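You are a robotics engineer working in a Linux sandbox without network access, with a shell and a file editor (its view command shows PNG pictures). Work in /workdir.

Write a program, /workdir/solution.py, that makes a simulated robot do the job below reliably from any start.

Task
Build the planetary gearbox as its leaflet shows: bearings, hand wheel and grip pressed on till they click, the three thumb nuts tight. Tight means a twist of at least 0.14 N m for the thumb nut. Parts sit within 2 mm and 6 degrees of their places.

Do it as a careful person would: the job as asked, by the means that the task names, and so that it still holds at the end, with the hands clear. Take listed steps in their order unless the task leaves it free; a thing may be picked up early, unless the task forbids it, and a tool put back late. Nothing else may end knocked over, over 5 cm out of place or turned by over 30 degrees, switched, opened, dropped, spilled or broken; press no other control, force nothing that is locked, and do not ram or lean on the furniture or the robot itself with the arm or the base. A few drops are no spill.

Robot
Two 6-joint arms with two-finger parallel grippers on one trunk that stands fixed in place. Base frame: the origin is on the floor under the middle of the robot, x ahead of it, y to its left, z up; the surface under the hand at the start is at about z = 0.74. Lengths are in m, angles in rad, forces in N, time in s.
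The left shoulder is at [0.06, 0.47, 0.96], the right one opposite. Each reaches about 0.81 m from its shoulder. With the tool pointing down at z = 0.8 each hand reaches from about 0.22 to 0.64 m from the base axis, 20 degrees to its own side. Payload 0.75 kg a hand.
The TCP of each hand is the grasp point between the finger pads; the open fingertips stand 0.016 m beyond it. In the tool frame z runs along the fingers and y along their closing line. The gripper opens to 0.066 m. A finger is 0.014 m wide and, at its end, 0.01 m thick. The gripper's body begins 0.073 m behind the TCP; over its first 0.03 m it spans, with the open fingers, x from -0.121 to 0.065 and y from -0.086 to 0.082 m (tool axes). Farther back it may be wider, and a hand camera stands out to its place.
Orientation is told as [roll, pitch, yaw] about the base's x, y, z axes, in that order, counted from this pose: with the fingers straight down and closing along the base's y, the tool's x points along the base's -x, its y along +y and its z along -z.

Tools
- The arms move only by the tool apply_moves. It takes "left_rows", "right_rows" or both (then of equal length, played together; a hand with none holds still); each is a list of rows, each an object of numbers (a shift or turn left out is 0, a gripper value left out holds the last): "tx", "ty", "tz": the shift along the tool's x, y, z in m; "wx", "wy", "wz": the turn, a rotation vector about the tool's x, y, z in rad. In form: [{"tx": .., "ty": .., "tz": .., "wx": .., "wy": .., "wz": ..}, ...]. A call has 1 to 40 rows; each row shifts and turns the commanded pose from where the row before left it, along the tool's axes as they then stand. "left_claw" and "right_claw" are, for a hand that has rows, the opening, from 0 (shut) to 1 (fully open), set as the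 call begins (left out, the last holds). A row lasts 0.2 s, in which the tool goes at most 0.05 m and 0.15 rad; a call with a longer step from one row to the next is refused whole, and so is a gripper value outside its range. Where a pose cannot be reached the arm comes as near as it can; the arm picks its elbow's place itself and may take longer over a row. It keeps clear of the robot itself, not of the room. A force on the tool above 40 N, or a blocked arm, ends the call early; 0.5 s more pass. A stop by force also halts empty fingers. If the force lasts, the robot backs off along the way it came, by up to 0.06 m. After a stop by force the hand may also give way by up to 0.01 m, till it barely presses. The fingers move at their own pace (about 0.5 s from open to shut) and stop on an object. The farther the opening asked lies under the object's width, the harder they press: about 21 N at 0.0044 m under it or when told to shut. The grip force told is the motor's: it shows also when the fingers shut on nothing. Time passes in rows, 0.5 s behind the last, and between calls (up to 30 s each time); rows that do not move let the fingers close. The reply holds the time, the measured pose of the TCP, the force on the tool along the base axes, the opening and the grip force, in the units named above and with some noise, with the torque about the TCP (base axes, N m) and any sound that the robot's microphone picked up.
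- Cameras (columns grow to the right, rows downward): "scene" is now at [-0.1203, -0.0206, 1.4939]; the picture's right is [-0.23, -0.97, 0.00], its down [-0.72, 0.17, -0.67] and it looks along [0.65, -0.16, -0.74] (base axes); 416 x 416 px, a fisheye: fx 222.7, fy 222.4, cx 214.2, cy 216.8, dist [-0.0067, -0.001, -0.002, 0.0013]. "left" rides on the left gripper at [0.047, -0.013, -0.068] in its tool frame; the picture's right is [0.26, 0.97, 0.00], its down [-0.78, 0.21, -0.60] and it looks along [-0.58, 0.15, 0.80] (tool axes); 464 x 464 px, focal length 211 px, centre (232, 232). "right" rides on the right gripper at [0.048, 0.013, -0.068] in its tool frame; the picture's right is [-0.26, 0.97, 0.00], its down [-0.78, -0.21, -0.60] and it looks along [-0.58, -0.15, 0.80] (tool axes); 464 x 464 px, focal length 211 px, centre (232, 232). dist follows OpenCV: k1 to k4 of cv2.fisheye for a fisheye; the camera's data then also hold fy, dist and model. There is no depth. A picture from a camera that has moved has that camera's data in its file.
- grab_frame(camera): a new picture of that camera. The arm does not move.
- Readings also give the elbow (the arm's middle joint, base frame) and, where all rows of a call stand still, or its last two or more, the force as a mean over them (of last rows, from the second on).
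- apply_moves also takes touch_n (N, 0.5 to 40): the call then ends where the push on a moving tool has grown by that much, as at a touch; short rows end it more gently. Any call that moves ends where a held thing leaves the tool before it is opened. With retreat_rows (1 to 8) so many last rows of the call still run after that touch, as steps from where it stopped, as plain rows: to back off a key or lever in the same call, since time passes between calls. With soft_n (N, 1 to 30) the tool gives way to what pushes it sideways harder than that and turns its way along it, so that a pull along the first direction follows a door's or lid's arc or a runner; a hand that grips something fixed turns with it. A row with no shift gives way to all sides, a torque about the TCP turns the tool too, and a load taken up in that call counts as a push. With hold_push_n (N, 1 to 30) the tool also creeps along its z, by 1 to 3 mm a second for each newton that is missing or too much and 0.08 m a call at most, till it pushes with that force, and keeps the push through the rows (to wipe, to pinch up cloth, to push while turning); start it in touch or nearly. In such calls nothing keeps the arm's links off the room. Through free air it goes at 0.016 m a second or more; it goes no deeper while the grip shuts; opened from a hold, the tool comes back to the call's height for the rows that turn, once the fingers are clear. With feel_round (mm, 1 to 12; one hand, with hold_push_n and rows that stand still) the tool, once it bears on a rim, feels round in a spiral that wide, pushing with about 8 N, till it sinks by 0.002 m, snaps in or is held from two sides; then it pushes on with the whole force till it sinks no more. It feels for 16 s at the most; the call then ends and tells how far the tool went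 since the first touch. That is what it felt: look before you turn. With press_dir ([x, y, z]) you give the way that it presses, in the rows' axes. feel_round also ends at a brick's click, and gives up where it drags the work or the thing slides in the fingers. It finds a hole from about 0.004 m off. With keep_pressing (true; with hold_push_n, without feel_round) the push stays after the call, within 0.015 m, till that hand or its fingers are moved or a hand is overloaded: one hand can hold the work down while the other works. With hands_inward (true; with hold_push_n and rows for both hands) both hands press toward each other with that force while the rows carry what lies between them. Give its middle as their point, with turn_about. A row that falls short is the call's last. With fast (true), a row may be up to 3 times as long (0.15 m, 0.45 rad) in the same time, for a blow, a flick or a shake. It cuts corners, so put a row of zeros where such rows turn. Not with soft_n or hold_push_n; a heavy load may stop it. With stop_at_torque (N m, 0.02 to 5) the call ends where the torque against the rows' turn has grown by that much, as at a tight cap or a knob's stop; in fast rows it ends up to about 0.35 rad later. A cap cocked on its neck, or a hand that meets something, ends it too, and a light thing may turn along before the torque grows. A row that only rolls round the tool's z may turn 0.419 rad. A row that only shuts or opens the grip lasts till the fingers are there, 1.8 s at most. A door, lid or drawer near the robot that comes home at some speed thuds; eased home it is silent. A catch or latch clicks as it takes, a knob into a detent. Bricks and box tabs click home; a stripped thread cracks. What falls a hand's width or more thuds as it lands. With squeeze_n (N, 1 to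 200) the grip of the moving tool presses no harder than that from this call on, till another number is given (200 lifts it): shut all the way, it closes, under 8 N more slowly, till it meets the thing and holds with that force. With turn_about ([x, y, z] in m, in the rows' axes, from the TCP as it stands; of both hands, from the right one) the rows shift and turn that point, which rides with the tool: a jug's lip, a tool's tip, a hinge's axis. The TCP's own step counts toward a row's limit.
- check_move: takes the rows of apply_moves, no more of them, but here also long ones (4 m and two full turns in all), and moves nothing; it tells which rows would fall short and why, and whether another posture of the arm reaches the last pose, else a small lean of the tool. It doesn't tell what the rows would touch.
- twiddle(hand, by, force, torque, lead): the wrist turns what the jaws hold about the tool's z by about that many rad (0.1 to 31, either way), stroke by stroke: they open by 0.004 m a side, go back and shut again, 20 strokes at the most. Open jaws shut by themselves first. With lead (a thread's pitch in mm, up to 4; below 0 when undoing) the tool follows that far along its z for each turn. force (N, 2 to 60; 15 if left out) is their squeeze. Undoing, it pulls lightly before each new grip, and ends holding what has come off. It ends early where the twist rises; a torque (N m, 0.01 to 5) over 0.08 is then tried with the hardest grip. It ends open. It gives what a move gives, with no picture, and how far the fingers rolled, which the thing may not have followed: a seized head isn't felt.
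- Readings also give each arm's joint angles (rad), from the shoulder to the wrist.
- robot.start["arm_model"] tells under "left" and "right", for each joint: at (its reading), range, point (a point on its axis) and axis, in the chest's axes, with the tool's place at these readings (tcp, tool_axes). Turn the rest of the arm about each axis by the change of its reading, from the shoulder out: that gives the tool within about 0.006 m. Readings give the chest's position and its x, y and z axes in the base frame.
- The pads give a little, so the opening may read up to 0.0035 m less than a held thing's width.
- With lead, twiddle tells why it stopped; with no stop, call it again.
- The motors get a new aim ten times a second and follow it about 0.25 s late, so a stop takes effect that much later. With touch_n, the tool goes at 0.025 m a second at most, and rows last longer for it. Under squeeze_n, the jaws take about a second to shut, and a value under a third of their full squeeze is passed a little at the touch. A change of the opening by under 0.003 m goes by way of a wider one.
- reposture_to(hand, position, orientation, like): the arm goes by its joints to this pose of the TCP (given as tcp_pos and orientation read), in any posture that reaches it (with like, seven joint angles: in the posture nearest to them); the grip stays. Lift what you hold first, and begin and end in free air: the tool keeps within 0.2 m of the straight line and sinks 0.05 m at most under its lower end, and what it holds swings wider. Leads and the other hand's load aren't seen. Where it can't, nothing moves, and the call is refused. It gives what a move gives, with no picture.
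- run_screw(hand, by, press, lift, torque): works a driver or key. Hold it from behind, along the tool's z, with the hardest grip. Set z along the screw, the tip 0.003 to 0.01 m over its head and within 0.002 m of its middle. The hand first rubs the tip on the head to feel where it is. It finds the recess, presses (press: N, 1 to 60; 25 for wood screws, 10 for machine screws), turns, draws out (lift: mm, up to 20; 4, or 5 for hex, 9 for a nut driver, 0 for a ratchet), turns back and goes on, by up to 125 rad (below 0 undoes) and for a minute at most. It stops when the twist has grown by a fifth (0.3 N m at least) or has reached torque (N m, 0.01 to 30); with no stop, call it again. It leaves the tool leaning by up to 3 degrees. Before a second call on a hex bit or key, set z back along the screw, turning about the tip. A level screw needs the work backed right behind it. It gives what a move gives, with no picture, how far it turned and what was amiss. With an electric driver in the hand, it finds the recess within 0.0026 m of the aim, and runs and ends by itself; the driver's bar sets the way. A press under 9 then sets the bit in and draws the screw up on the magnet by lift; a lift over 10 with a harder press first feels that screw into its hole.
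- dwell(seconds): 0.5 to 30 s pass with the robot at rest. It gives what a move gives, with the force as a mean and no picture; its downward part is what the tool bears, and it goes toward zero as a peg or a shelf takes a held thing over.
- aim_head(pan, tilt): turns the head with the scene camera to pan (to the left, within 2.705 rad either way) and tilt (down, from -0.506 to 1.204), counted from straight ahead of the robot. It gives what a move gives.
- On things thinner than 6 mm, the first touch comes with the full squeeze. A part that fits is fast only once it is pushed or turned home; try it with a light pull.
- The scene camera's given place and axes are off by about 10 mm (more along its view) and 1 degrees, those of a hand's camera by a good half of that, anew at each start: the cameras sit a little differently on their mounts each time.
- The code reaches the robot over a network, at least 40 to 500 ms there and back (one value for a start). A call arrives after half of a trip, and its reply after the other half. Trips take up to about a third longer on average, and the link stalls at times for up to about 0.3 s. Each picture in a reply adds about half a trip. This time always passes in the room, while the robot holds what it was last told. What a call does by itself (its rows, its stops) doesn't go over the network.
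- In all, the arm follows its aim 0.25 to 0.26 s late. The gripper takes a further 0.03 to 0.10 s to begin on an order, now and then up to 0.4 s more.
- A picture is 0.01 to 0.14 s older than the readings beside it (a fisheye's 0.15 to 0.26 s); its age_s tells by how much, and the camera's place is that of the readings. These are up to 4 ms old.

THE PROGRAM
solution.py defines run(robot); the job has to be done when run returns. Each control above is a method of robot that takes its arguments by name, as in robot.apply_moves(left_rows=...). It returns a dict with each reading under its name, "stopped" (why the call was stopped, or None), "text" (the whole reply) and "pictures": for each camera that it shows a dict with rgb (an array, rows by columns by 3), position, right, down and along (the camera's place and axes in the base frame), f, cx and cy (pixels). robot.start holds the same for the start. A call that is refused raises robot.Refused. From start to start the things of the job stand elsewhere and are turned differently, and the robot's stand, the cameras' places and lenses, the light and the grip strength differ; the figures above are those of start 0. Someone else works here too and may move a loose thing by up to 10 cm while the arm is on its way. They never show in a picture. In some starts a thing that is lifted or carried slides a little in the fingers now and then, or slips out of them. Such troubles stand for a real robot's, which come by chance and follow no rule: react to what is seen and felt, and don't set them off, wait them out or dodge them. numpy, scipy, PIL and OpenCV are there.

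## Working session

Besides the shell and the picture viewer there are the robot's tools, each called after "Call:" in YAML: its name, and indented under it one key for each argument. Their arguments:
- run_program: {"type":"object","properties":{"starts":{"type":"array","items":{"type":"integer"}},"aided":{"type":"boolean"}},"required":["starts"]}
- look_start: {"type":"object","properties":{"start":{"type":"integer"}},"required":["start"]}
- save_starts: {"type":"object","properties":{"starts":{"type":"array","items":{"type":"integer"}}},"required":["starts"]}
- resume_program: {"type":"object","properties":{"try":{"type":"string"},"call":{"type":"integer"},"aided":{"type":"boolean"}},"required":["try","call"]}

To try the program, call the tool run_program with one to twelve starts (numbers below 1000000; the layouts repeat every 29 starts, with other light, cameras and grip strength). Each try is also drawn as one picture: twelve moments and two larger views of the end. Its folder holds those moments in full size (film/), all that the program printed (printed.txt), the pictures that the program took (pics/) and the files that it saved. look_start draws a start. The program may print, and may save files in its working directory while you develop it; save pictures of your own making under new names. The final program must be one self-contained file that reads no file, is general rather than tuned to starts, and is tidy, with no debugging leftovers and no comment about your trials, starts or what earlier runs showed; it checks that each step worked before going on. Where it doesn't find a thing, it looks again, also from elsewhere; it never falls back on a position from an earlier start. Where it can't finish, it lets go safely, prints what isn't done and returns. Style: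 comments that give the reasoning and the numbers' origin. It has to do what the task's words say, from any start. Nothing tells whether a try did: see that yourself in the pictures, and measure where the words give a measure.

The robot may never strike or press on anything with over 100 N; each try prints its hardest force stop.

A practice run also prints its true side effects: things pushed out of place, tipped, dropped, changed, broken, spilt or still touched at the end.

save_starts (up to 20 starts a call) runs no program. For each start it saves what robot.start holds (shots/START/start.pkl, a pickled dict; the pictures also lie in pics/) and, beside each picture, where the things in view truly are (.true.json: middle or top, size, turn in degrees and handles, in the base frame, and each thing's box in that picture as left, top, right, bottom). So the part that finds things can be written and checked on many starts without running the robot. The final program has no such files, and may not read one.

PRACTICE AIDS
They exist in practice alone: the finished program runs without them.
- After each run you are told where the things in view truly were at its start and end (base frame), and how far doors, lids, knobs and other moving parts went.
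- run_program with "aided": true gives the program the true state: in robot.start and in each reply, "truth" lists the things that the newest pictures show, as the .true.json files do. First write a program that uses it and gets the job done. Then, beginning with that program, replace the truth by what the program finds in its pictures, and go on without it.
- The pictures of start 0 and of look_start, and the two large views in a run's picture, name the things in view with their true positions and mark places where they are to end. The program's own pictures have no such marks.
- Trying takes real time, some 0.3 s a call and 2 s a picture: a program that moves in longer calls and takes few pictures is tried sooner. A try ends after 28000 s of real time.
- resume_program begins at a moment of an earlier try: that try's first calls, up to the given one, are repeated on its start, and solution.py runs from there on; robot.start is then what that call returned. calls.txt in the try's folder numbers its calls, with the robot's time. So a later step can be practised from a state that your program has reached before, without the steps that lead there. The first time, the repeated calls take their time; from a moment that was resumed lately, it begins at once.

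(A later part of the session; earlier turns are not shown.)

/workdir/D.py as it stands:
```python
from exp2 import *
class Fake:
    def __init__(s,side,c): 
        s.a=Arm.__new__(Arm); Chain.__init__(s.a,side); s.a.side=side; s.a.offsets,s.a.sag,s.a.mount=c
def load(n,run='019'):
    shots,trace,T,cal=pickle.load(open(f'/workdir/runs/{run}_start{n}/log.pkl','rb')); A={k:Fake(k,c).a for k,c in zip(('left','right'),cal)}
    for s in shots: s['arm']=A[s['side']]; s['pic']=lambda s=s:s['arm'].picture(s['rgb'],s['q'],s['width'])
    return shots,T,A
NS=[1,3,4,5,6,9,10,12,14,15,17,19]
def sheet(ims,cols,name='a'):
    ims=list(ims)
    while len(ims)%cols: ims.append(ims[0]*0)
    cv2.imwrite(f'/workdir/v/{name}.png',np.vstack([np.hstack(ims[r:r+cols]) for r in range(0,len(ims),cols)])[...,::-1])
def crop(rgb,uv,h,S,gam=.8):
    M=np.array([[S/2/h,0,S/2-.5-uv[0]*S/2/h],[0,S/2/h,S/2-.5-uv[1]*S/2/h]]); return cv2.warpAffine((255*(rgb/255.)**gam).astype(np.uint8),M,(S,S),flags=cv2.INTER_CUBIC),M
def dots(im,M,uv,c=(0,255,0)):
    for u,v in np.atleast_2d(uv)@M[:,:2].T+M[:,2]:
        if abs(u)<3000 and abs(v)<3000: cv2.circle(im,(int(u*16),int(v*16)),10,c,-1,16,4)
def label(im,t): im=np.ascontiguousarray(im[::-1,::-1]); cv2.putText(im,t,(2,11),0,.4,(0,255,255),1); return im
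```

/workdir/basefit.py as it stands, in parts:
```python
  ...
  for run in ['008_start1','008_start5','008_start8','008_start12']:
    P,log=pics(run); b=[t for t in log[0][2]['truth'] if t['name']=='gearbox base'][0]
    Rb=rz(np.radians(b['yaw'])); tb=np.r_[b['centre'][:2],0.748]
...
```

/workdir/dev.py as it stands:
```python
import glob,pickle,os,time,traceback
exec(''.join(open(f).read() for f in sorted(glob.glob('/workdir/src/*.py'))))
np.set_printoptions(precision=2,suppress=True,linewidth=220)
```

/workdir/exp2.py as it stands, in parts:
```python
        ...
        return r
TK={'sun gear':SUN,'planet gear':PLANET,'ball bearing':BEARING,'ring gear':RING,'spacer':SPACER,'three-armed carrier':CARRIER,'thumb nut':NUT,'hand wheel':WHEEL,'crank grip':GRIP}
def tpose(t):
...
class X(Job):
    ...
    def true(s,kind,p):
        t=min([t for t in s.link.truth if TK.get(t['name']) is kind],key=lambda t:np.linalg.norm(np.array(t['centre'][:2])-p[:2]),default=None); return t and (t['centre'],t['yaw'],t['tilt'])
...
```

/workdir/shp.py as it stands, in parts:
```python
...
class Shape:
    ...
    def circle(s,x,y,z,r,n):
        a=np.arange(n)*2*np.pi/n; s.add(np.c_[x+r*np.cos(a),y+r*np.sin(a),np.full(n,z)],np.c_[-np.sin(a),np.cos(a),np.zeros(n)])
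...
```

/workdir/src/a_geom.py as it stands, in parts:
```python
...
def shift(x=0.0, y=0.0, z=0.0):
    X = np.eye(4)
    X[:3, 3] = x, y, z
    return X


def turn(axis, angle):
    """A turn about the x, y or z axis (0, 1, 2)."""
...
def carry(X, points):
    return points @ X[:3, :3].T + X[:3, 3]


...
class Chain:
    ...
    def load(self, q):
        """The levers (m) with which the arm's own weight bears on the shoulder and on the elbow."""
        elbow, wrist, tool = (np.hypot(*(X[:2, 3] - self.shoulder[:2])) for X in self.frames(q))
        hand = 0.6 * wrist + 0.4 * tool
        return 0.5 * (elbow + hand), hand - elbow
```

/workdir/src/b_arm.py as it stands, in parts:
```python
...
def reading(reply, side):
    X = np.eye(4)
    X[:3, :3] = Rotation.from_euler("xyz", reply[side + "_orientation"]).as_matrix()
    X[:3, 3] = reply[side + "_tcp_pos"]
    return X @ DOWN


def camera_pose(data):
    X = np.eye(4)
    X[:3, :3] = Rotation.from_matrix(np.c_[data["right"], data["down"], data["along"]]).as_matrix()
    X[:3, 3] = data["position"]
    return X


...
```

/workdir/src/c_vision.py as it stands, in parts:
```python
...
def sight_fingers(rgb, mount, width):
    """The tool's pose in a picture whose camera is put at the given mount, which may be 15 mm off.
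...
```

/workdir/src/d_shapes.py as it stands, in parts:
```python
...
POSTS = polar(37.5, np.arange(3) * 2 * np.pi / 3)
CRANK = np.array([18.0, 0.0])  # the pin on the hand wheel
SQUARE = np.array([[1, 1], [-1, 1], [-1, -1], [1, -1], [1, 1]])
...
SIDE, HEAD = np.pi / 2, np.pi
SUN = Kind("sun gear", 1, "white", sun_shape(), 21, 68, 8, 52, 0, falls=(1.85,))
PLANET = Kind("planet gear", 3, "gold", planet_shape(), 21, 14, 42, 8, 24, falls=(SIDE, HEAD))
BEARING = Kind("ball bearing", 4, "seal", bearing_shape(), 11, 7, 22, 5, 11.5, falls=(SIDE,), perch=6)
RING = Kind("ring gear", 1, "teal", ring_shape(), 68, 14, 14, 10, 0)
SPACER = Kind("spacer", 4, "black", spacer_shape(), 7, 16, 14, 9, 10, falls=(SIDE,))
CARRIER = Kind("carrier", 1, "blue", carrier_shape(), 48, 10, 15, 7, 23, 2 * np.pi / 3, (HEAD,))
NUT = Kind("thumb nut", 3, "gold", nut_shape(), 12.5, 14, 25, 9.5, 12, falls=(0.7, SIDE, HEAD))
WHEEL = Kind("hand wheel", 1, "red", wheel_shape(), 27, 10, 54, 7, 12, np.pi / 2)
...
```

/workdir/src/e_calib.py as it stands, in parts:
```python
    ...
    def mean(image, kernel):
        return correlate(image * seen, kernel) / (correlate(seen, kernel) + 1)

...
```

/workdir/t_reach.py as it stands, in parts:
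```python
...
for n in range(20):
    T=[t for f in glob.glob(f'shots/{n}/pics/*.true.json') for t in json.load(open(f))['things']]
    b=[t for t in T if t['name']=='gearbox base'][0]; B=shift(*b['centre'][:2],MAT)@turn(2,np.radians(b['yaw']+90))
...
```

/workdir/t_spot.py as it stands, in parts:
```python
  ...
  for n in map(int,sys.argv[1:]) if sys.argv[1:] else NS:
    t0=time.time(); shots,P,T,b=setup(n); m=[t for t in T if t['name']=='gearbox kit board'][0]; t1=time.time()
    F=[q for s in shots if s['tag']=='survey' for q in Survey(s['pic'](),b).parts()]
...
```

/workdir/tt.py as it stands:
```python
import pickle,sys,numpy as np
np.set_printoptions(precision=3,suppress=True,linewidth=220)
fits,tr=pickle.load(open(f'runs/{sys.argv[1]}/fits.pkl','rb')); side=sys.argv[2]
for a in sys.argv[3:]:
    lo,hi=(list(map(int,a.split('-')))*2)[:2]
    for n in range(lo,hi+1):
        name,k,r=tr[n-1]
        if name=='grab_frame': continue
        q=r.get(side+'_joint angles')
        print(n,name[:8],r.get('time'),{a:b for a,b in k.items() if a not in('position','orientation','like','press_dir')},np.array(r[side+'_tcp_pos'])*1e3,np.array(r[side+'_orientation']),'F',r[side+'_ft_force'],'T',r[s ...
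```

```bash
cd /workdir; cat > t_reg.py <<'E'
from dev import *
import json
for n in range(20):
    T=[]
    src=[t for f in glob.glob(f'shots/{n}/pics/*.true.json') for t in (lambda j:j if isinstance(j,list) else j.get('things',j.get('truth')))(json.load(open(f)))]
    if os.path.exists(f'runs/019_start{n}/log.pkl'): src+=pickle.load(open(f'runs/019_start{n}/log.pkl','rb'))[2]
    for t in src:
        if 'centre' in t and not any(u['name']==t['name'] and np.linalg.norm(np.subtract(u['centre'],t['centre']))<.02 for u in T): T.append(t)
    g=lambda n:[t for t in T if t['name']==n]
    if not g('gearbox kit board'): print(n,'no board'); continue
    t=g('gearbox kit board')[0]; M=shift(*t['centre'][:2],MAT)@turn(2,np.radians(t['yaw']+90))
    P=np.array([t['centre'] for t in T if t['name'] in('sun gear','planet gear','ball bearing','ring gear','spacer','three-armed carrier','thumb nut','hand wheel','crank grip')]); L=carry(inv(M),P)
    b=g('gearbox base')[0]
    print(n,len(P),'mat',M[:2,3],t['yaw'],'base',b['centre'][:2],carry(inv(M),np.array(b['centre']))[:2],'x',P[:,0].min(),P[:,0].max(),'y',P[:,1].min(),P[:,1].max(),'loc',L[:,:2].min(0),L[:,:2].max(0),set(t['name'] for t in T)-{'sun gear','planet gear','ball bearing','ring gear','spacer','three-armed carrier','thumb nut','hand wheel','crank grip','gearbox base','gearbox kit board'})
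E
python3 t_reg.py | cut -c1-240; cat tile.py | head -20
```

```text
0 no board
1 19 mat [0.44 0.01] -90.0 base [0.348, 0.022] [-0.09  0.02] x 0.283 0.555 y -0.361 0.364 loc [-0.16 -0.37] [0.12 0.36] {'gearbox leaflet'}
2 no board
3 19 mat [0.44 0.01] -90.0 base [0.385, 0.005] [-0.05  0.  ] x 0.263 0.588 y -0.357 0.335 loc [-0.18 -0.36] [0.15 0.33] {'gearbox leaflet'}
4 19 mat [0.49 0.06] -90.0 base [0.435, 0.055] [-0.05  0.  ] x 0.314 0.638 y -0.391 0.404 loc [-0.18 -0.45] [0.15 0.35] {'gearbox leaflet'}
5 19 mat [0.44 0.01] -90.0 base [0.338, 0.007] [-0.1  0. ] x 0.262 0.585 y -0.357 0.346 loc [-0.18 -0.36] [0.14 0.34] {'gearbox leaflet'}
6 20 mat [0.44 0.01] -90.0 base [0.34, 0.083] [-0.1   0.08] x 0.27 0.62 y -0.363 0.352 loc [-0.17 -0.37] [0.18 0.35] {'gearbox leaflet', 'green plug'}
7 no board
8 no board
9 19 mat [0.45 0.02] -89.0 base [0.391, 0.019] [-0.06 -0.  ] x 0.271 0.624 y -0.407 0.344 loc [-0.17 -0.43] [0.18 0.33] {'gearbox leaflet'}
10 19 mat [ 0.45 -0.01] -91.0 base [0.392, -0.004] [-0.06  0.  ] x 0.26 0.598 y -0.303 0.361 loc [-0.19 -0.3 ] [0.15 0.36] {'gearbox leaflet'}
11 no board
12 21 mat [0.44 0.06] -90.0 base [0.358, 0.05] [-0.08 -0.  ] x 0.263 0.638 y -0.246 0.361 loc [-0.18 -0.3 ] [0.2  0.31] {'gearbox leaflet'}
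13 no board
14 19 mat [0.49 0.15] -90.0 base [0.435, 0.155] [-0.05  0.  ] x 0.319 0.629 y -0.266 0.522 loc [-0.17 -0.42] [0.14 0.37] {'gearbox leaflet'}
15 19 mat [0.44 0.2 ] -90.0 base [0.385, 0.205] [-0.05  0.  ] x 0.27 0.624 y -0.164 0.538 loc [-0.17 -0.37] [0.18 0.33] {'gearbox leaflet'}
16 no board
17 19 mat [0.49 0.06] -90.0 base [0.447, 0.038] [-0.04 -0.02] x 0.312 0.668 y -0.282 0.379 loc [-0.18 -0.34] [0.18 0.32] {'gearbox leaflet'}
18 no board
19 19 mat [0.49 0.06] -90.0 base [0.435, 0.055] [-0.05  0.  ] x 0.313 0.599 y -0.332 0.389 loc [-0.18 -0.39] [0.11 0.33] {'gearbox leaflet'}
import sys,numpy as np,cv2
# tile.py out cols scale rot files...
out,cols,sc,rot=sys.argv[1],int(sys.argv[2]),float(sys.argv[3]),int(sys.argv[4])
ims=[cv2.imread(f) for f in sys.argv[5:]]
ims=[cv2.resize(i[::-1,::-1] if rot else i,None,fx=sc,fy=sc,interpolation=cv2.INTER_CUBIC if sc>=1 else cv2.INTER_AREA) for i in ims]
h=max(i.shape[0] for i in ims);w=max(i.shape[1] for i in ims)
ims=[cv2.copyMakeBorder(i,0,h-i.shape[0],0,w-i.shape[1],0) for i in ims]
import os
for i,f in zip(ims,sys.argv[5:]): cv2.putText(i,os.path.basename(f)[:-4],(3,12),0,0.45,(0,255,0),1)
while len(ims)%cols: ims.append(np.zeros_like(ims[0]))
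cv2.imwrite(out,np.vstack([np.hstack(ims[r:r+cols]) for r in range(0,len(ims),cols)]))
```

```bash
cd /workdir; python3 - <<'E'
import pickle,cv2,numpy as np
ims=[]
for n in (9,15,14,0,4,10):
    r=pickle.load(open(f'shots/{n}/start.pkl','rb')); p=r['pictures']['scene']; im=p['rgb'][...,::-1].copy()
    R=np.c_[p['right'],p['down'],p['along']]
    im=cv2.resize(im,None,fx=1.5,fy=1.5,interpolation=cv2.INTER_CUBIC)
    for P,c in (((.25,.62,.97),(0,0,255)),((.25,.62,.74),(0,255,0)),((.45,.62,.74),(0,255,0)),((.25,-.62,.74),(255,0,0))):
        l=R.T@(np.array(P)-p['position']); th=np.arctan2(np.hypot(*l[:2]),l[2]); uv=l[:2]/np.hypot(*l[:2])*th*p['f']+[p['cx'],p['cy']]
        cv2.circle(im,tuple(int(x*1.5) for x in uv),4,c,1)
    cv2.putText(im,str(n),(5,20),0,.7,(0,255,255)); ims.append(im[:440])
cv2.imwrite('v/a.png',np.vstack([np.hstack(ims[:3]),np.hstack(ims[3:])]))
E
```

```text
(no output)
```

View /workdir/v/a.png

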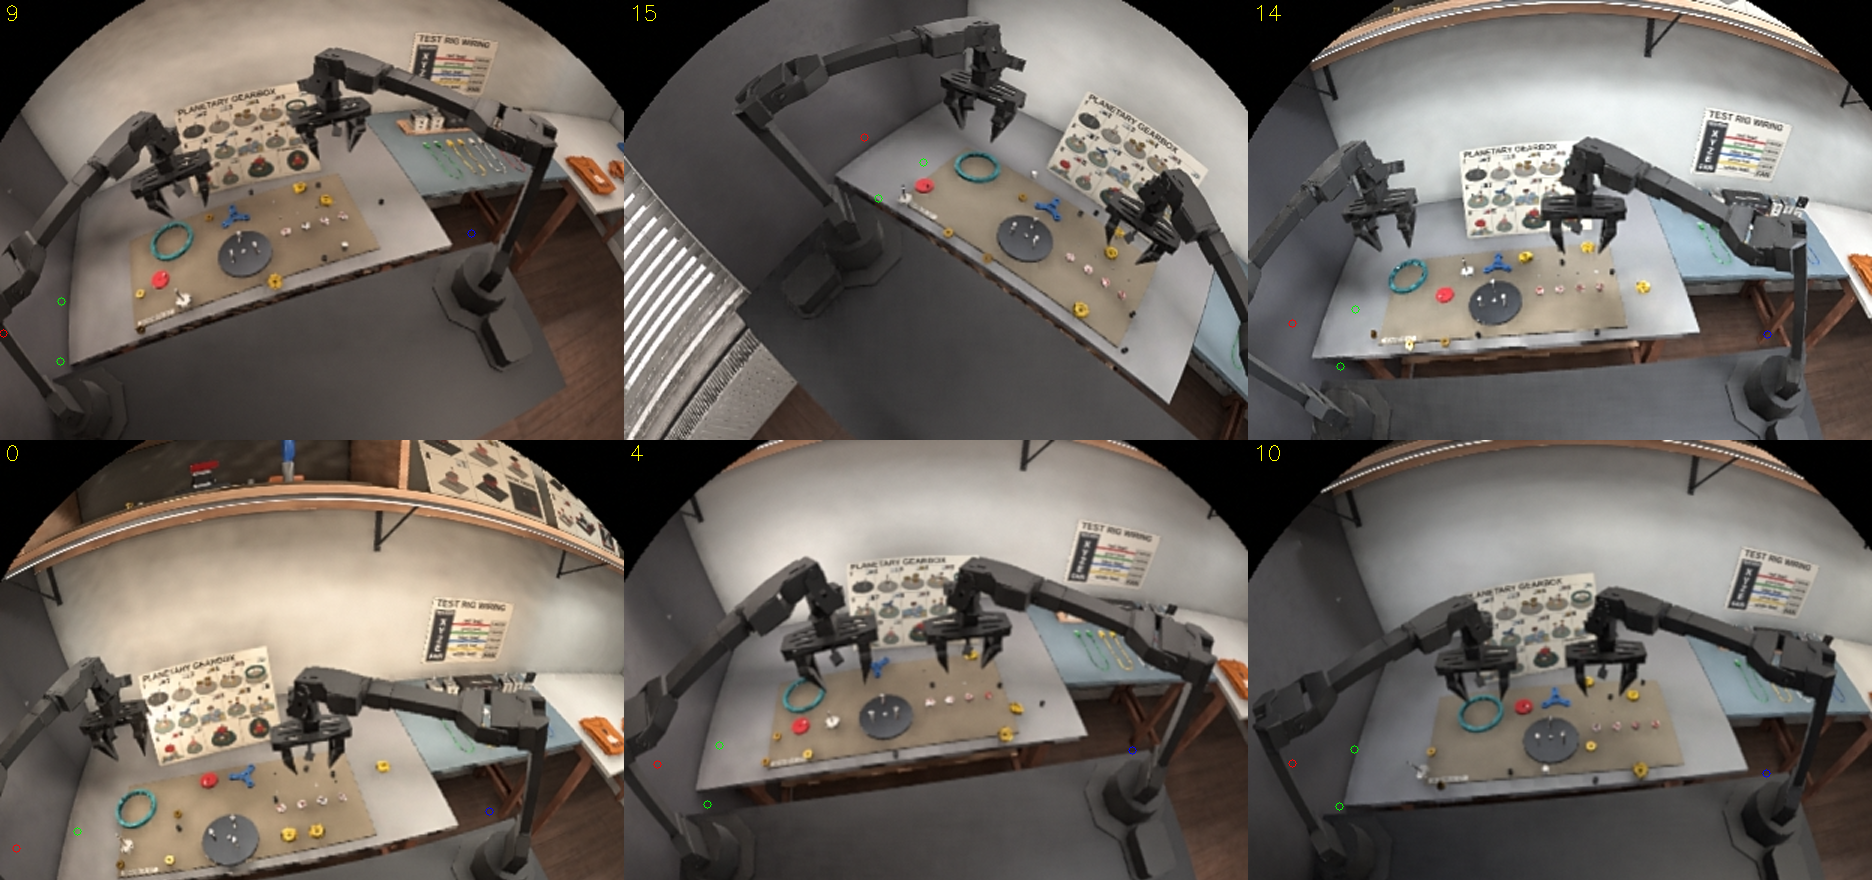

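```bash
cd /workdir; python3 tt.py 020_start9 right 131-158 225-250 | awk '{$2="";print}' | sed 's/F \[.*w 0/w 0/' | cut -c1-150; python3 tt.py 020_start9 left 85-104 | awk '{$2="";print}' | sed 's/F \[.*w 0/w 0/' | cut -c1-150
```

```text
131  215.2 {} [422.4 19.8 898. ] [ 0.042 -0.141 0.039] w 0.0127 [ 0.962 1.021 0.45 -0.087 1.552 0.916]
132  216.3 {'hand': 'right'} [423.8 21.5 898. ] [ 0.042 -0.141 0.035] w 0.013 [ 0.962 1.059 0.375 -0.087 1.588 0.918]
133  217.6 {} [424.7 23.2 859.8] [ 0.038 -0.14 0.036] w 0.013 [ 0.962 1.054 0.513 -0.087 1.459 0.927]
135  221.2 {} [427.2 19.8 834.8] [ 0.04 -0.138 0.035] w 0.013 [ 0.955 1.051 0.604 -0.086 1.372 0.929]
136  224.8 {} [424.7 22.2 838.5] [ 0.045 -0.138 0.028] w 0.013 [ 0.96 1.047 0.597 -0.084 1.379 0.941]
137  227.7 {} [428.4 22.9 840.4] [ 0.05 -0.141 0.023] w 0.013 [ 0.956 1.059 0.569 -0.084 1.389 0.939]
138  230.7 {} [426.4 22.6 843.4] [ 0.056 -0.139 0.028] w 0.013 [ 0.956 1.04 0.597 -0.079 1.379 0.934]
140  234.3 {} [423.5 23.9 841.8] [ 0.051 -0.141 0.032] w 0.013 [ 0.963 1.042 0.599 -0.084 1.379 0.939]
141  238.1 {} [426.7 22.8 842.9] [ 0.047 -0.138 0.024] w 0.013 [ 0.958 1.056 0.567 -0.082 1.4 0.939]
142  241.1 {} [425.1 22.8 844.1] [ 0.047 -0.141 0.028] w 0.013 [ 0.96 1.042 0.59 -0.086 1.388 0.939]
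143  244.1 {} [424.9 25.1 845.6] [ 0.058 -0.141 0.033] w 0.013 [ 0.962 1.044 0.585 -0.079 1.384 0.934]
145  247.7 {} [422.1 22. 838.6] [ 0.068 -0.173 0.024] w 0.013 [ 0.969 0.983 0.73 -0.103 1.274 0.958]
146  251.2 {} [424.7 24.4 851.9] [ 0.08 -0.176 0.021] w 0.013 [ 0.965 0.981 0.688 -0.098 1.306 0.955]
147  254.2 {} [423.8 22.2 844.6] [ 0.072 -0.169 0.019] w 0.013 [ 0.965 0.983 0.709 -0.098 1.295 0.958]
148  257.1 {} [423.1 22. 844.2] [ 0.072 -0.174 0.021] w 0.013 [ 0.967 0.976 0.723 -0.101 1.285 0.96 ]
150  260.6 {} [426.2 23.1 843.1] [ 0.066 -0.14 0.03 ] w 0.013 [ 0.955 1.028 0.621 -0.072 1.356 0.93 ]
151  263.6 {} [425.4 20.1 835. ] [ 0.057 -0.134 0.023] w 0.013 [ 0.955 1.028 0.646 -0.073 1.342 0.939]
152  267.1 {} [424.9 23.1 840.4] [ 0.065 -0.132 0.023] w 0.013 [ 0.956 1.033 0.618 -0.07 1.36 0.939]
153  270.1 {} [424.8 20.7 836.7] [ 0.052 -0.136 0.028] w 0.013 [ 0.956 1.033 0.632 -0.079 1.354 0.937]
155  272.4 {} [426.4 22.5 835.6] [ 0.063 -0.143 0.023] w 0.013 [ 0.956 1.035 0.634 -0.079 1.339 0.941]
157  279.4 {'hold_push_n': 8, 'feel_round': 3} [429.5 22. 779.9] [ 0.066 -0.15 0.022] w 0.013 [ 0.953 1.098 0.696 -0.086 1.206 0.951] stopped in row 3
225  441.3 {} [366.8 56. 903.7] [ 0.058 -0.194 1.532] w 0.0129 [ 0.995 0.977 0.522 0.147 1.504 -0.543]
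226  442.5 {'hand': 'right'} [366.9 56.8 901.7] [ 0.057 -0.19 1.531] w 0.0129 [ 0.995 0.986 0.511 0.147 1.51 -0.539]
227  444.0 {} [365.6 54.2 848.7] [ 0.063 -0.176 1.538] w 0.0129 [ 0.995 0.995 0.67 0.147 1.36 -0.571]
229  448.4 {} [370.1 54.4 838.6] [ 0.037 -0.154 1.53 ] w 0.0129 [ 1.002 1.028 0.637 0.11 1.363 -0.55 ]
230  451.4 {} [370.8 56. 837.9] [ 0.038 -0.153 1.536] w 0.0129 [ 1. 1.044 0.607 0.113 1.379 -0.553]
231  454.2 {} [370.4 51.8 828.2] [ 0.049 -0.147 1.533] w 0.0129 [ 0.997 1.04 0.649 0.12 1.354 -0.56 ]
232  457.2 {} [371.2 56.2 844.2] [ 0.032 -0.168 1.543] w 0.0129 [ 1. 1.018 0.641 0.115 1.358 -0.564]
234  460.8 {} [370.5 56.4 841.9] [ 0.037 -0.164 1.536] w 0.0129 [ 1. 1.028 0.627 0.117 1.367 -0.557]
235  463.7 {} [370.3 53.6 831.6] [ 0.035 -0.15 1.541] w 0.0129 [ 1. 1.033 0.649 0.11 1.349 -0.562]
236  466.6 {} [372. 54.6 839.1] [ 0.035 -0.155 1.536] w 0.0129 [ 0.998 1.031 0.628 0.112 1.367 -0.559]
237  469.8 {} [370.3 55.2 836.6] [ 0.04 -0.162 1.531] w 0.0129 [ 0.998 1.028 0.646 0.12 1.351 -0.555]
239  474.2 {} [370.8 55.5 840.6] [ 0.037 -0.16 1.538] w 0.0129 [ 1. 1.03 0.63 0.115 1.365 -0.559]
240  477.1 {} [370.9 53.6 834.6] [ 0.042 -0.155 1.527] w 0.0129 [ 0.998 1.03 0.646 0.117 1.354 -0.552]
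241  480.1 {} [369.7 54.3 836.9] [ 0.033 -0.153 1.543] w 0.0129 [ 1.002 1.026 0.648 0.108 1.356 -0.56 ]
242  483.0 {} [370.8 55. 839.6] [ 0.038 -0.159 1.531] w 0.0129 [ 1. 1.028 0.635 0.115 1.361 -0.552]
244  486.6 {} [371.8 53.6 838.8] [ 0.04 -0.157 1.529] w 0.0129 [ 0.997 1.028 0.635 0.117 1.365 -0.555]
245  489.5 {} [369.5 55.3 837. ] [ 0.035 -0.159 1.536] w 0.0129 [ 1.002 1.026 0.648 0.112 1.351 -0.555]
246  492.4 {} [370.4 54.1 835.1] [ 0.036 -0.15 1.54 ] w 0.0129 [ 1. 1.035 0.635 0.11 1.363 -0.56 ]
248  494.9 {} [370.9 55.4 826.1] [ 0.035 -0.157 1.54 ] w 0.0129 [ 1. 1.042 0.653 0.113 1.333 -0.562]
250  516.8 {'hold_push_n': 8, 'feel_round': 3} [370.9 56.8 779.6] [ 0.028 -0.164 1.536] w 0.0129 [ 1.002 1.094 0.705 0.115 1.218 -0.569]
85  121.8 {} [393. 25.7 899.1] [ 0.033 0.021 -0.859] w 0.0063 [ 0.939 0.826 0.815 -0.031 1.525 0.08 ]
86  123.0 {'hand': 'left'} [394.2 22.4 898.3] [ 0.033 0.019 -0.861] w 0.0063 [ 0.941 0.841 0.787 -0.031 1.534 0.08 ]
87  124.8 {} [394.5 21.5 860.4] [ 0.033 0.019 -0.864] w 0.0063 [ 0.941 0.869 0.862 -0.031 1.431 0.08 ]
89  128.3 {} [395.6 25.3 836.4] [ 0.033 0.023 -0.87 ] w 0.0063 [ 0.935 0.885 0.915 -0.033 1.367 0.072]
90  131.3 {} [396.5 23.4 839. ] [ 0.027 0.014 -0.859] w 0.0063 [ 0.935 0.885 0.906 -0.028 1.368 0.082]
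91  134.7 {} [395.1 24.6 836.3] [ 0.037 0.023 -0.864] w 0.0063 [ 0.939 0.887 0.909 -0.035 1.37 0.082]
92  137.6 {} [397. 22.2 839.7] [ 0.028 0.009 -0.862] w 0.0063 [ 0.935 0.885 0.904 -0.028 1.365 0.077]
94  141.1 {} [396.5 24. 835.9] [ 0.032 0.018 -0.864] w 0.0063 [ 0.935 0.888 0.909 -0.031 1.365 0.077]
95  144.5 {} [396.7 22. 838.7] [ 0.028 0.006 -0.862] w 0.0063 [ 0.935 0.881 0.913 -0.028 1.356 0.079]
96  147.4 {} [395.2 23.9 838.1] [ 0.035 0.014 -0.866] w 0.0063 [ 0.939 0.88 0.918 -0.035 1.361 0.08 ]
97  150.3 {} [397.5 24.1 836.6] [ 0.035 0.016 -0.866] w 0.0063 [ 0.935 0.888 0.906 -0.033 1.365 0.075]
99  154.4 {} [396.6 22.9 838.6] [ 0.031 0.017 -0.864] w 0.0063 [ 0.935 0.89 0.897 -0.03 1.375 0.079]
100  157.3 {} [395.4 24.2 837.2] [ 0.035 0.016 -0.866] w 0.0063 [ 0.937 0.881 0.918 -0.033 1.361 0.077]
101  160.2 {} [396.9 23.7 837.2] [ 0.028 0.016 -0.86 ] w 0.0063 [ 0.934 0.887 0.908 -0.026 1.367 0.079]
102  163.6 {} [395.9 23. 837.4] [ 0.033 0.014 -0.867] w 0.0063 [ 0.937 0.885 0.913 -0.031 1.361 0.077]
104  166.2 {} [395.6 23. 823.3] [ 0.032 0.012 -0.869] w 0.0063 [ 0.937 0.899 0.93 -0.031 1.328 0.077]
```

```bash
cd /workdir; cat t_spot.py; echo ----; cat t_loc.py; echo ----; cat t_lv.py | head -40; echo ---; head -c 2500 exp2.py; echo; sed -n 1,200p mock2.py | head -40
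```

```text
from D import *
cal=pickle.load(open('cal019.pkl','rb'))
def setup(n):
    shots,T,A=load(n); B,c=cal[n]
    for a,x in zip(A.values(),c): a.offsets,a.sag,a.mount=x
    b=Bench(); b.base=B; f=f'/tmp/mat{n}.npy'
    if not os.path.exists(f): np.save(f,find_mat([[s['pic']() for s in shots if s['side']==k and s['tag'] in('survey','cal')][:7] for k in A],B))
    b.lay_out(np.load(f)); return shots,[t for t in T if t['name'] in TK],T,b
if __name__=='__main__':
  for n in map(int,sys.argv[1:]) if sys.argv[1:] else NS:
    t0=time.time(); shots,P,T,b=setup(n); m=[t for t in T if t['name']=='gearbox kit board'][0]; t1=time.time()
    F=[q for s in shots if s['tag']=='survey' for q in Survey(s['pic'](),b).parts()]
    used=set(); out=[]
    for t in P:
        c=[q for q in F if q.kind is TK[t['name']] and np.linalg.norm(q.middle[:2]-t['centre'][:2])<.02]; used|=set(map(id,c)); q=max(c,key=lambda q:q.score,default=None)
        if q is None or q.score<.55: out.append('%s t%d %s'%(t['name'][-6:],t['tilt'],q and '%.2f'%q.score))
    fl=[q for q in sorted(F,key=lambda q:-q.score) if id(q) not in used and q.score>.4 and not any(o.score>q.score and np.linalg.norm((o.middle-q.middle)[:2])<max(o.kind.radius,q.kind.radius)+.003 and o.kind is not RING for o in F)]
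    print(n,'t%.0f'%(time.time()-t1),'WEAK',out,'FALSE',len(fl),['%s %.2f %s'%(q.kind.name[-6:],q.score,carry(inv(b.mat),q.middle)[:2]) for q in fl[:5]])
----
from t_spot import *
for n in map(int,sys.argv[1:]):
    shots,P,T,b=setup(n); R=[]; t0=time.time()
    for i,s in enumerate(shots):
        if not s['tag'].startswith('close'): continue
        p=s['pic'](); name=s['tag'][6:]; k=TK[name]; aim=carry(p.camera,SIGHT*.16)
        c=[t for t in (s['truth'] or [])+P if t['name']==name]; t=min(c,key=lambda t:round(np.linalg.norm(t['centre']-aim),2))
        v=Survey(p,b); F=[q for q in v.parts([k]) if np.linalg.norm(q.middle[:2]-t['centre'][:2])<.03]
        if not F: R.append((i,name,t,None,None)); continue
        q=max(F,key=lambda q:q.score); f=locate(p,q,b); R.append((i,name,t,q,f))
    pickle.dump([(i,nm,t,q and (q.pose,q.score),f and (f.pose,f.share,f.support)) for i,nm,t,q,f in R],open(f'/tmp/loc{n}.pkl','wb'))
    out=[]
    for i,nm,t,q,f in R:
        if q is None: out.append('%d %s NONE'%(i,nm[-6:])); continue
        k=TK[nm]; c=carry(f.pose,np.array([-.0094*0,0,t['size'][2]/2])); e=(c-t['centre'])*1e3; tl=np.degrees(tilt(f.pose)); tt=t['tilt']
        if k in(BEARING,SPACER): tl,tt=min(tl,180-tl),min(tt,180-tt)
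        if abs(tl-tt)>6 or f.share<.6 or q.score<.5 or (np.linalg.norm(e[:2])>10 and k is not CARRIER): out.append('%d %s s%.2f f%.2f t%d/%d e%d'%(i,nm[-6:],q.score,f.share,tl,tt,np.linalg.norm(e[:2])))
    print(n,len(R),'t%.0f'%(time.time()-t0),out)
----
from t_spot import *
ims=[]; cache={}
for a in sys.argv[1:]:
    n,i=map(int,a.split(':'))
    if n not in cache: cache={n:setup(n)}
    shots,P,T,b=cache[n]; r=[r for r in pickle.load(open(f'/tmp/loc{n}.pkl','rb')) if r[0]==i][0]; p=shots[i]['pic'](); k=TK[r[1]]
    uv=p.project(np.array(r[2]['centre'])); h=max(26,k.radius*2600)
    im,M=crop(p.rgb,uv,h,200); im2=im.copy()
    if r[4]: X=r[4][0]; dots(im2,M,p.project(carry(X,p.visible(k.shape,X)[0])))
    ims+=[label(im,a),label(im2,'%.2f t%d'%(r[4][1],np.degrees(tilt(X))) if r[4] else '')]
sheet(ims,8)
---
from dev import *
import sys
class LogLink(Link):
    def __init__(s,robot): super().__init__(robot); s.n=0; s.truth=robot.start.get('truth'); s.shots=[]; s.trace=[]; s.tag=''
    def call(s,name,**k):
        r=super().call(name,**k); s.n+=1
        if r.get('truth'): s.truth=r['truth']
        s.trace.append((name,k,{a:b for a,b in r.items() if a not in('pictures','truth','arm_model')}))
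        extra=[l for l in r['text'].split('\n') if not l.startswith(('left_','right_','time','chest','head','stops so','left joints','right joints'))]
        if name!='grab_frame' and (r['stopped'] or extra): print('  [%d]'%s.n,name,r['stopped'],extra)
        return r
TK={'sun gear':SUN,'planet gear':PLANET,'ball bearing':BEARING,'ring gear':RING,'spacer':SPACER,'three-armed carrier':CARRIER,'thumb nut':NUT,'hand wheel':WHEEL,'crank grip':GRIP}
def tpose(t):
    k=TK[t['name']]; X=shift(*t['centre'][:2],t['centre'][2]-t['size'][2]/2)@turn(2,np.radians(t['yaw']))
    return X@turn(2,np.pi/2)@shift(x=-.0094) if k is CARRIER else X
mm=lambda v:(np.asarray(v)*1e3).round(1)
_look=Arm.look
def look(a):
    p=_look(a); j=a.link.job; a.link.shots.append(dict(tag=a.link.tag,n=a.link.n,side=a.side,rgb=p.rgb,camera=p.camera,mount=a.mount,tool=a.tool,width=a.width,truth=a.link.truth,q=a.joints,B=j.bench.base,held=j.held and (j.held.kind.name,j.held.pose),fitted=[(q.kind.name,q.pose) for q in j.bench.fitted])); return p
Arm.look=look
class X(Job):
    def __init__(s,robot,state):
        st=pickle.load(open(state,'rb')); s.link=LogLink(robot); s.link.job=s; s.link.n=st['n']; s.arms=[]; s.bench=b=Bench(); s.arm=s.held=None
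        for d in st['arms']:
            a=Arm.__new__(Arm); a.__dict__.update(d); a.link=s.link; s.arms.append(a)
        s.L,s.R=s.arms; by={k.name:k for k in TK.values()}
        if 'vars' in st:
            b.base=st['vars']['B']; b.mat=shift(.434,.092,MAT)@turn(2,np.radians(1)); L=leaflet()
            for seat in sum(L[:3],[]): b.add(seat)
            b.loose=[Part(TK[t['name']],tpose(t)) for t in st['vars']['T'] if t['name'] in TK and np.linalg.norm(t['centre'][:2]-b.base[:2,3])>.07]
        else:
            b.base,b.mat=st['base'],st['mat']; b.loose=[Part(by[n],P) for n,P in st['loose']]
            for n,P in st['fitted']: b.add(Part(by[n],P))
        s.arm=next((a for a in s.arms if a.tool[2,3]<.95),None)
    def save(s):
        b=s.bench; pickle.dump(dict(n=s.link.n,arms=[{k:v for k,v in a.__dict__.items() if k!='link'} for a in s.arms],base=b.base,ma
import sys,pickle,os,runpy,json
from dev import *
class Mock:
    class Refused(Exception): pass
    def __init__(s,k):
        s.start=dict(pickle.load(open(f'/workdir/shots/{k}/start.pkl','rb'))); s.t=0
        s.start['truth']=[t for f in glob.glob(f'/workdir/shots/{k}/pics/*.true.json') for t in json.load(open(f))['things']]; s.start['stopped']=None; s.start['text']=''
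        s.X={a:reading(s.start,a) for a in('left','right')}
    def rep(s):
        r=dict(s.start); r['time']=s.t
        for a,X in s.X.items(): r[a+'_tcp_pos']=list(X[:3,3]); r[a+'_orientation']=list(Rotation.from_matrix((X@DOWN)[:3,:3]).as_euler('xyz'))
        return r
    def apply_moves(s,**k):
        for a in s.X:
            rows=k.get(a+'_rows',[]); assert len(rows)<=40 and (len(rows) or a+'_rows' not in k)
            for r in rows:
                t=np.array([r.get(x,0) for x in('tx','ty','tz')]); w=np.array([r.get(x,0) for x in('wx','wy','wz')]); assert np.linalg.norm(t)<=.05 and np.linalg.norm(w)<=.15
                s.X[a]=s.X[a]@nudge(np.eye(4),np.r_[w,t]); s.t+=.2; assert s.X[a][2,3]>.75
        s.t+=.7; return s.rep()
    def __getattr__(s,n):
        def f(**k): s.t+=k.get('seconds',.5); return s.rep()
        return f
k=sys.argv[1]; os.makedirs('/tmp/m_start'+k,exist_ok=True); os.chdir('/tmp/m_start'+k); m=Mock(k); runpy.run_path('/workdir/solution.py')['run'](m); print('mock ok',m.t)
```

```bash
cd /workdir; python3 - <<'E'
from D import *
cal=pickle.load(open('cal019.pkl','rb'))
for n in NS:
    shots,T,A=load(n); g=lambda nm:[t for t in T if t['name']==nm][0]; l,m=g('gearbox leaflet'),g('gearbox kit board')
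    st=pickle.load(open(f'shots/{n}/start.pkl','rb')); out=[]
    for a,c in zip(A.values(),cal[n][1]):
        m0=inv(reading(st,a.side))@camera_pose(st['pictures'][a.side]); S=[s for s in shots if s['side']==a.side]
        Fs=[inv(sight_fingers(np.mean([s['rgb'] for s in G],0),m0,G[0]['width']).pose)@m0 for G in(S[:4],S[4:12])]
        out+=[(carry(c[2]@inv(Fs[0]),PAD)-PAD)*1e3,(carry(Fs[1]@inv(Fs[0]),PAD)-PAD)*1e3]
    print(n,np.subtract(l['centre'],m['centre'])*1e3,l['size'],l['tilt'],l['yaw'],st['pictures']['left']['f'],st['pictures']['right']['f'],*out)
E
```

```text
1 [327.  14. 124.] [0.42, 0.193, 0.265] 0 -89.0 210.9 210.9 [-0.36  0.08  0.18] [-0.02 -0.05  0.03] [-0.29 -0.07  0.15] [-0.02  0.    0.03]
3 [339. -46. 124.] [0.42, 0.193, 0.265] 0 -79.0 210.9 210.9 [-0.48 -0.27  0.02] [ 0.02 -0.05  0.  ] [-0.47  0.43  0.31] [0.02 0.   0.01]
4 [ 330. -123.  124.] [0.42, 0.193, 0.265] 0 -96.0 210.9 210.9 [-0.27  0.01 -0.01] [ 0.01 -0.04 -0.07] [-0.13  0.28  0.11] [0.01 0.01 0.02]
5 [348.  10. 124.] [0.42, 0.193, 0.265] 0 -83.0 210.9 210.9 [-0.58 -0.03  0.39] [ 0.01 -0.04  0.1 ] [-0.44  0.21  0.31] [ 0.01 -0.01  0.05]
6 [338.  97. 124.] [0.42, 0.193, 0.265] 0 -100.0 210.9 210.9 [-0.24  0.1  -0.32] [ 0.01 -0.02  0.  ] [-0.11 -0.22  0.01] [ 0.   -0.02  0.04]
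9 [ 318. -103.  124.] [0.42, 0.193, 0.265] 0 -96.0 210.9 210.9 [-0.35 -0.16 -0.4 ] [ 0.06 -0.02 -0.05] [-0.47  0.12  0.51] [-0.05 -0.03  0.06]
10 [324.  27. 124.] [0.42, 0.193, 0.265] 0 -82.0 210.9 210.9 [-0.54  0.    0.24] [ 0.   -0.05  0.09] [-0.44 -0.14  0.3 ] [-0.01  0.02  0.04]
12 [324.  68. 124.] [0.42, 0.193, 0.265] 0 -93.0 210.9 210.9 [-0.28 -0.41 -0.38] [ 0.03 -0.03 -0.02] [-0.24  0.02  0.19] [ 0.03 -0.01 -0.04]
14 [334. -97. 124.] [0.42, 0.193, 0.265] 0 -91.0 210.9 210.9 [-0.02  0.09 -0.28] [ 0.   -0.04  0.  ] [-0.19 -0.15  0.45] [ 0.08 -0.06 -0.2 ]
15 [ 326. -119.  124.] [0.42, 0.193, 0.265] 0 -94.0 210.9 210.9 [-0.47  0.2  -0.52] [ 0.   -0.02  0.  ] [ 0.04 -0.17  0.17] [ 0.03 -0.01  0.06]
17 [337. -24. 124.] [0.42, 0.193, 0.265] 0 -89.0 210.9 210.9 [-0.13  0.06 -0.16] [-0.   -0.02 -0.  ] [-0.08 -0.18  0.35] [-0.02 -0.01  0.05]
19 [345.  38. 124.] [0.42, 0.193, 0.265] 0 -82.0 210.9 210.9 [-0.28 -0.08 -0.05] [-0.02 -0.02  0.05] [-0.3   0.05  0.22] [ 0.   -0.01 -0.02]
```

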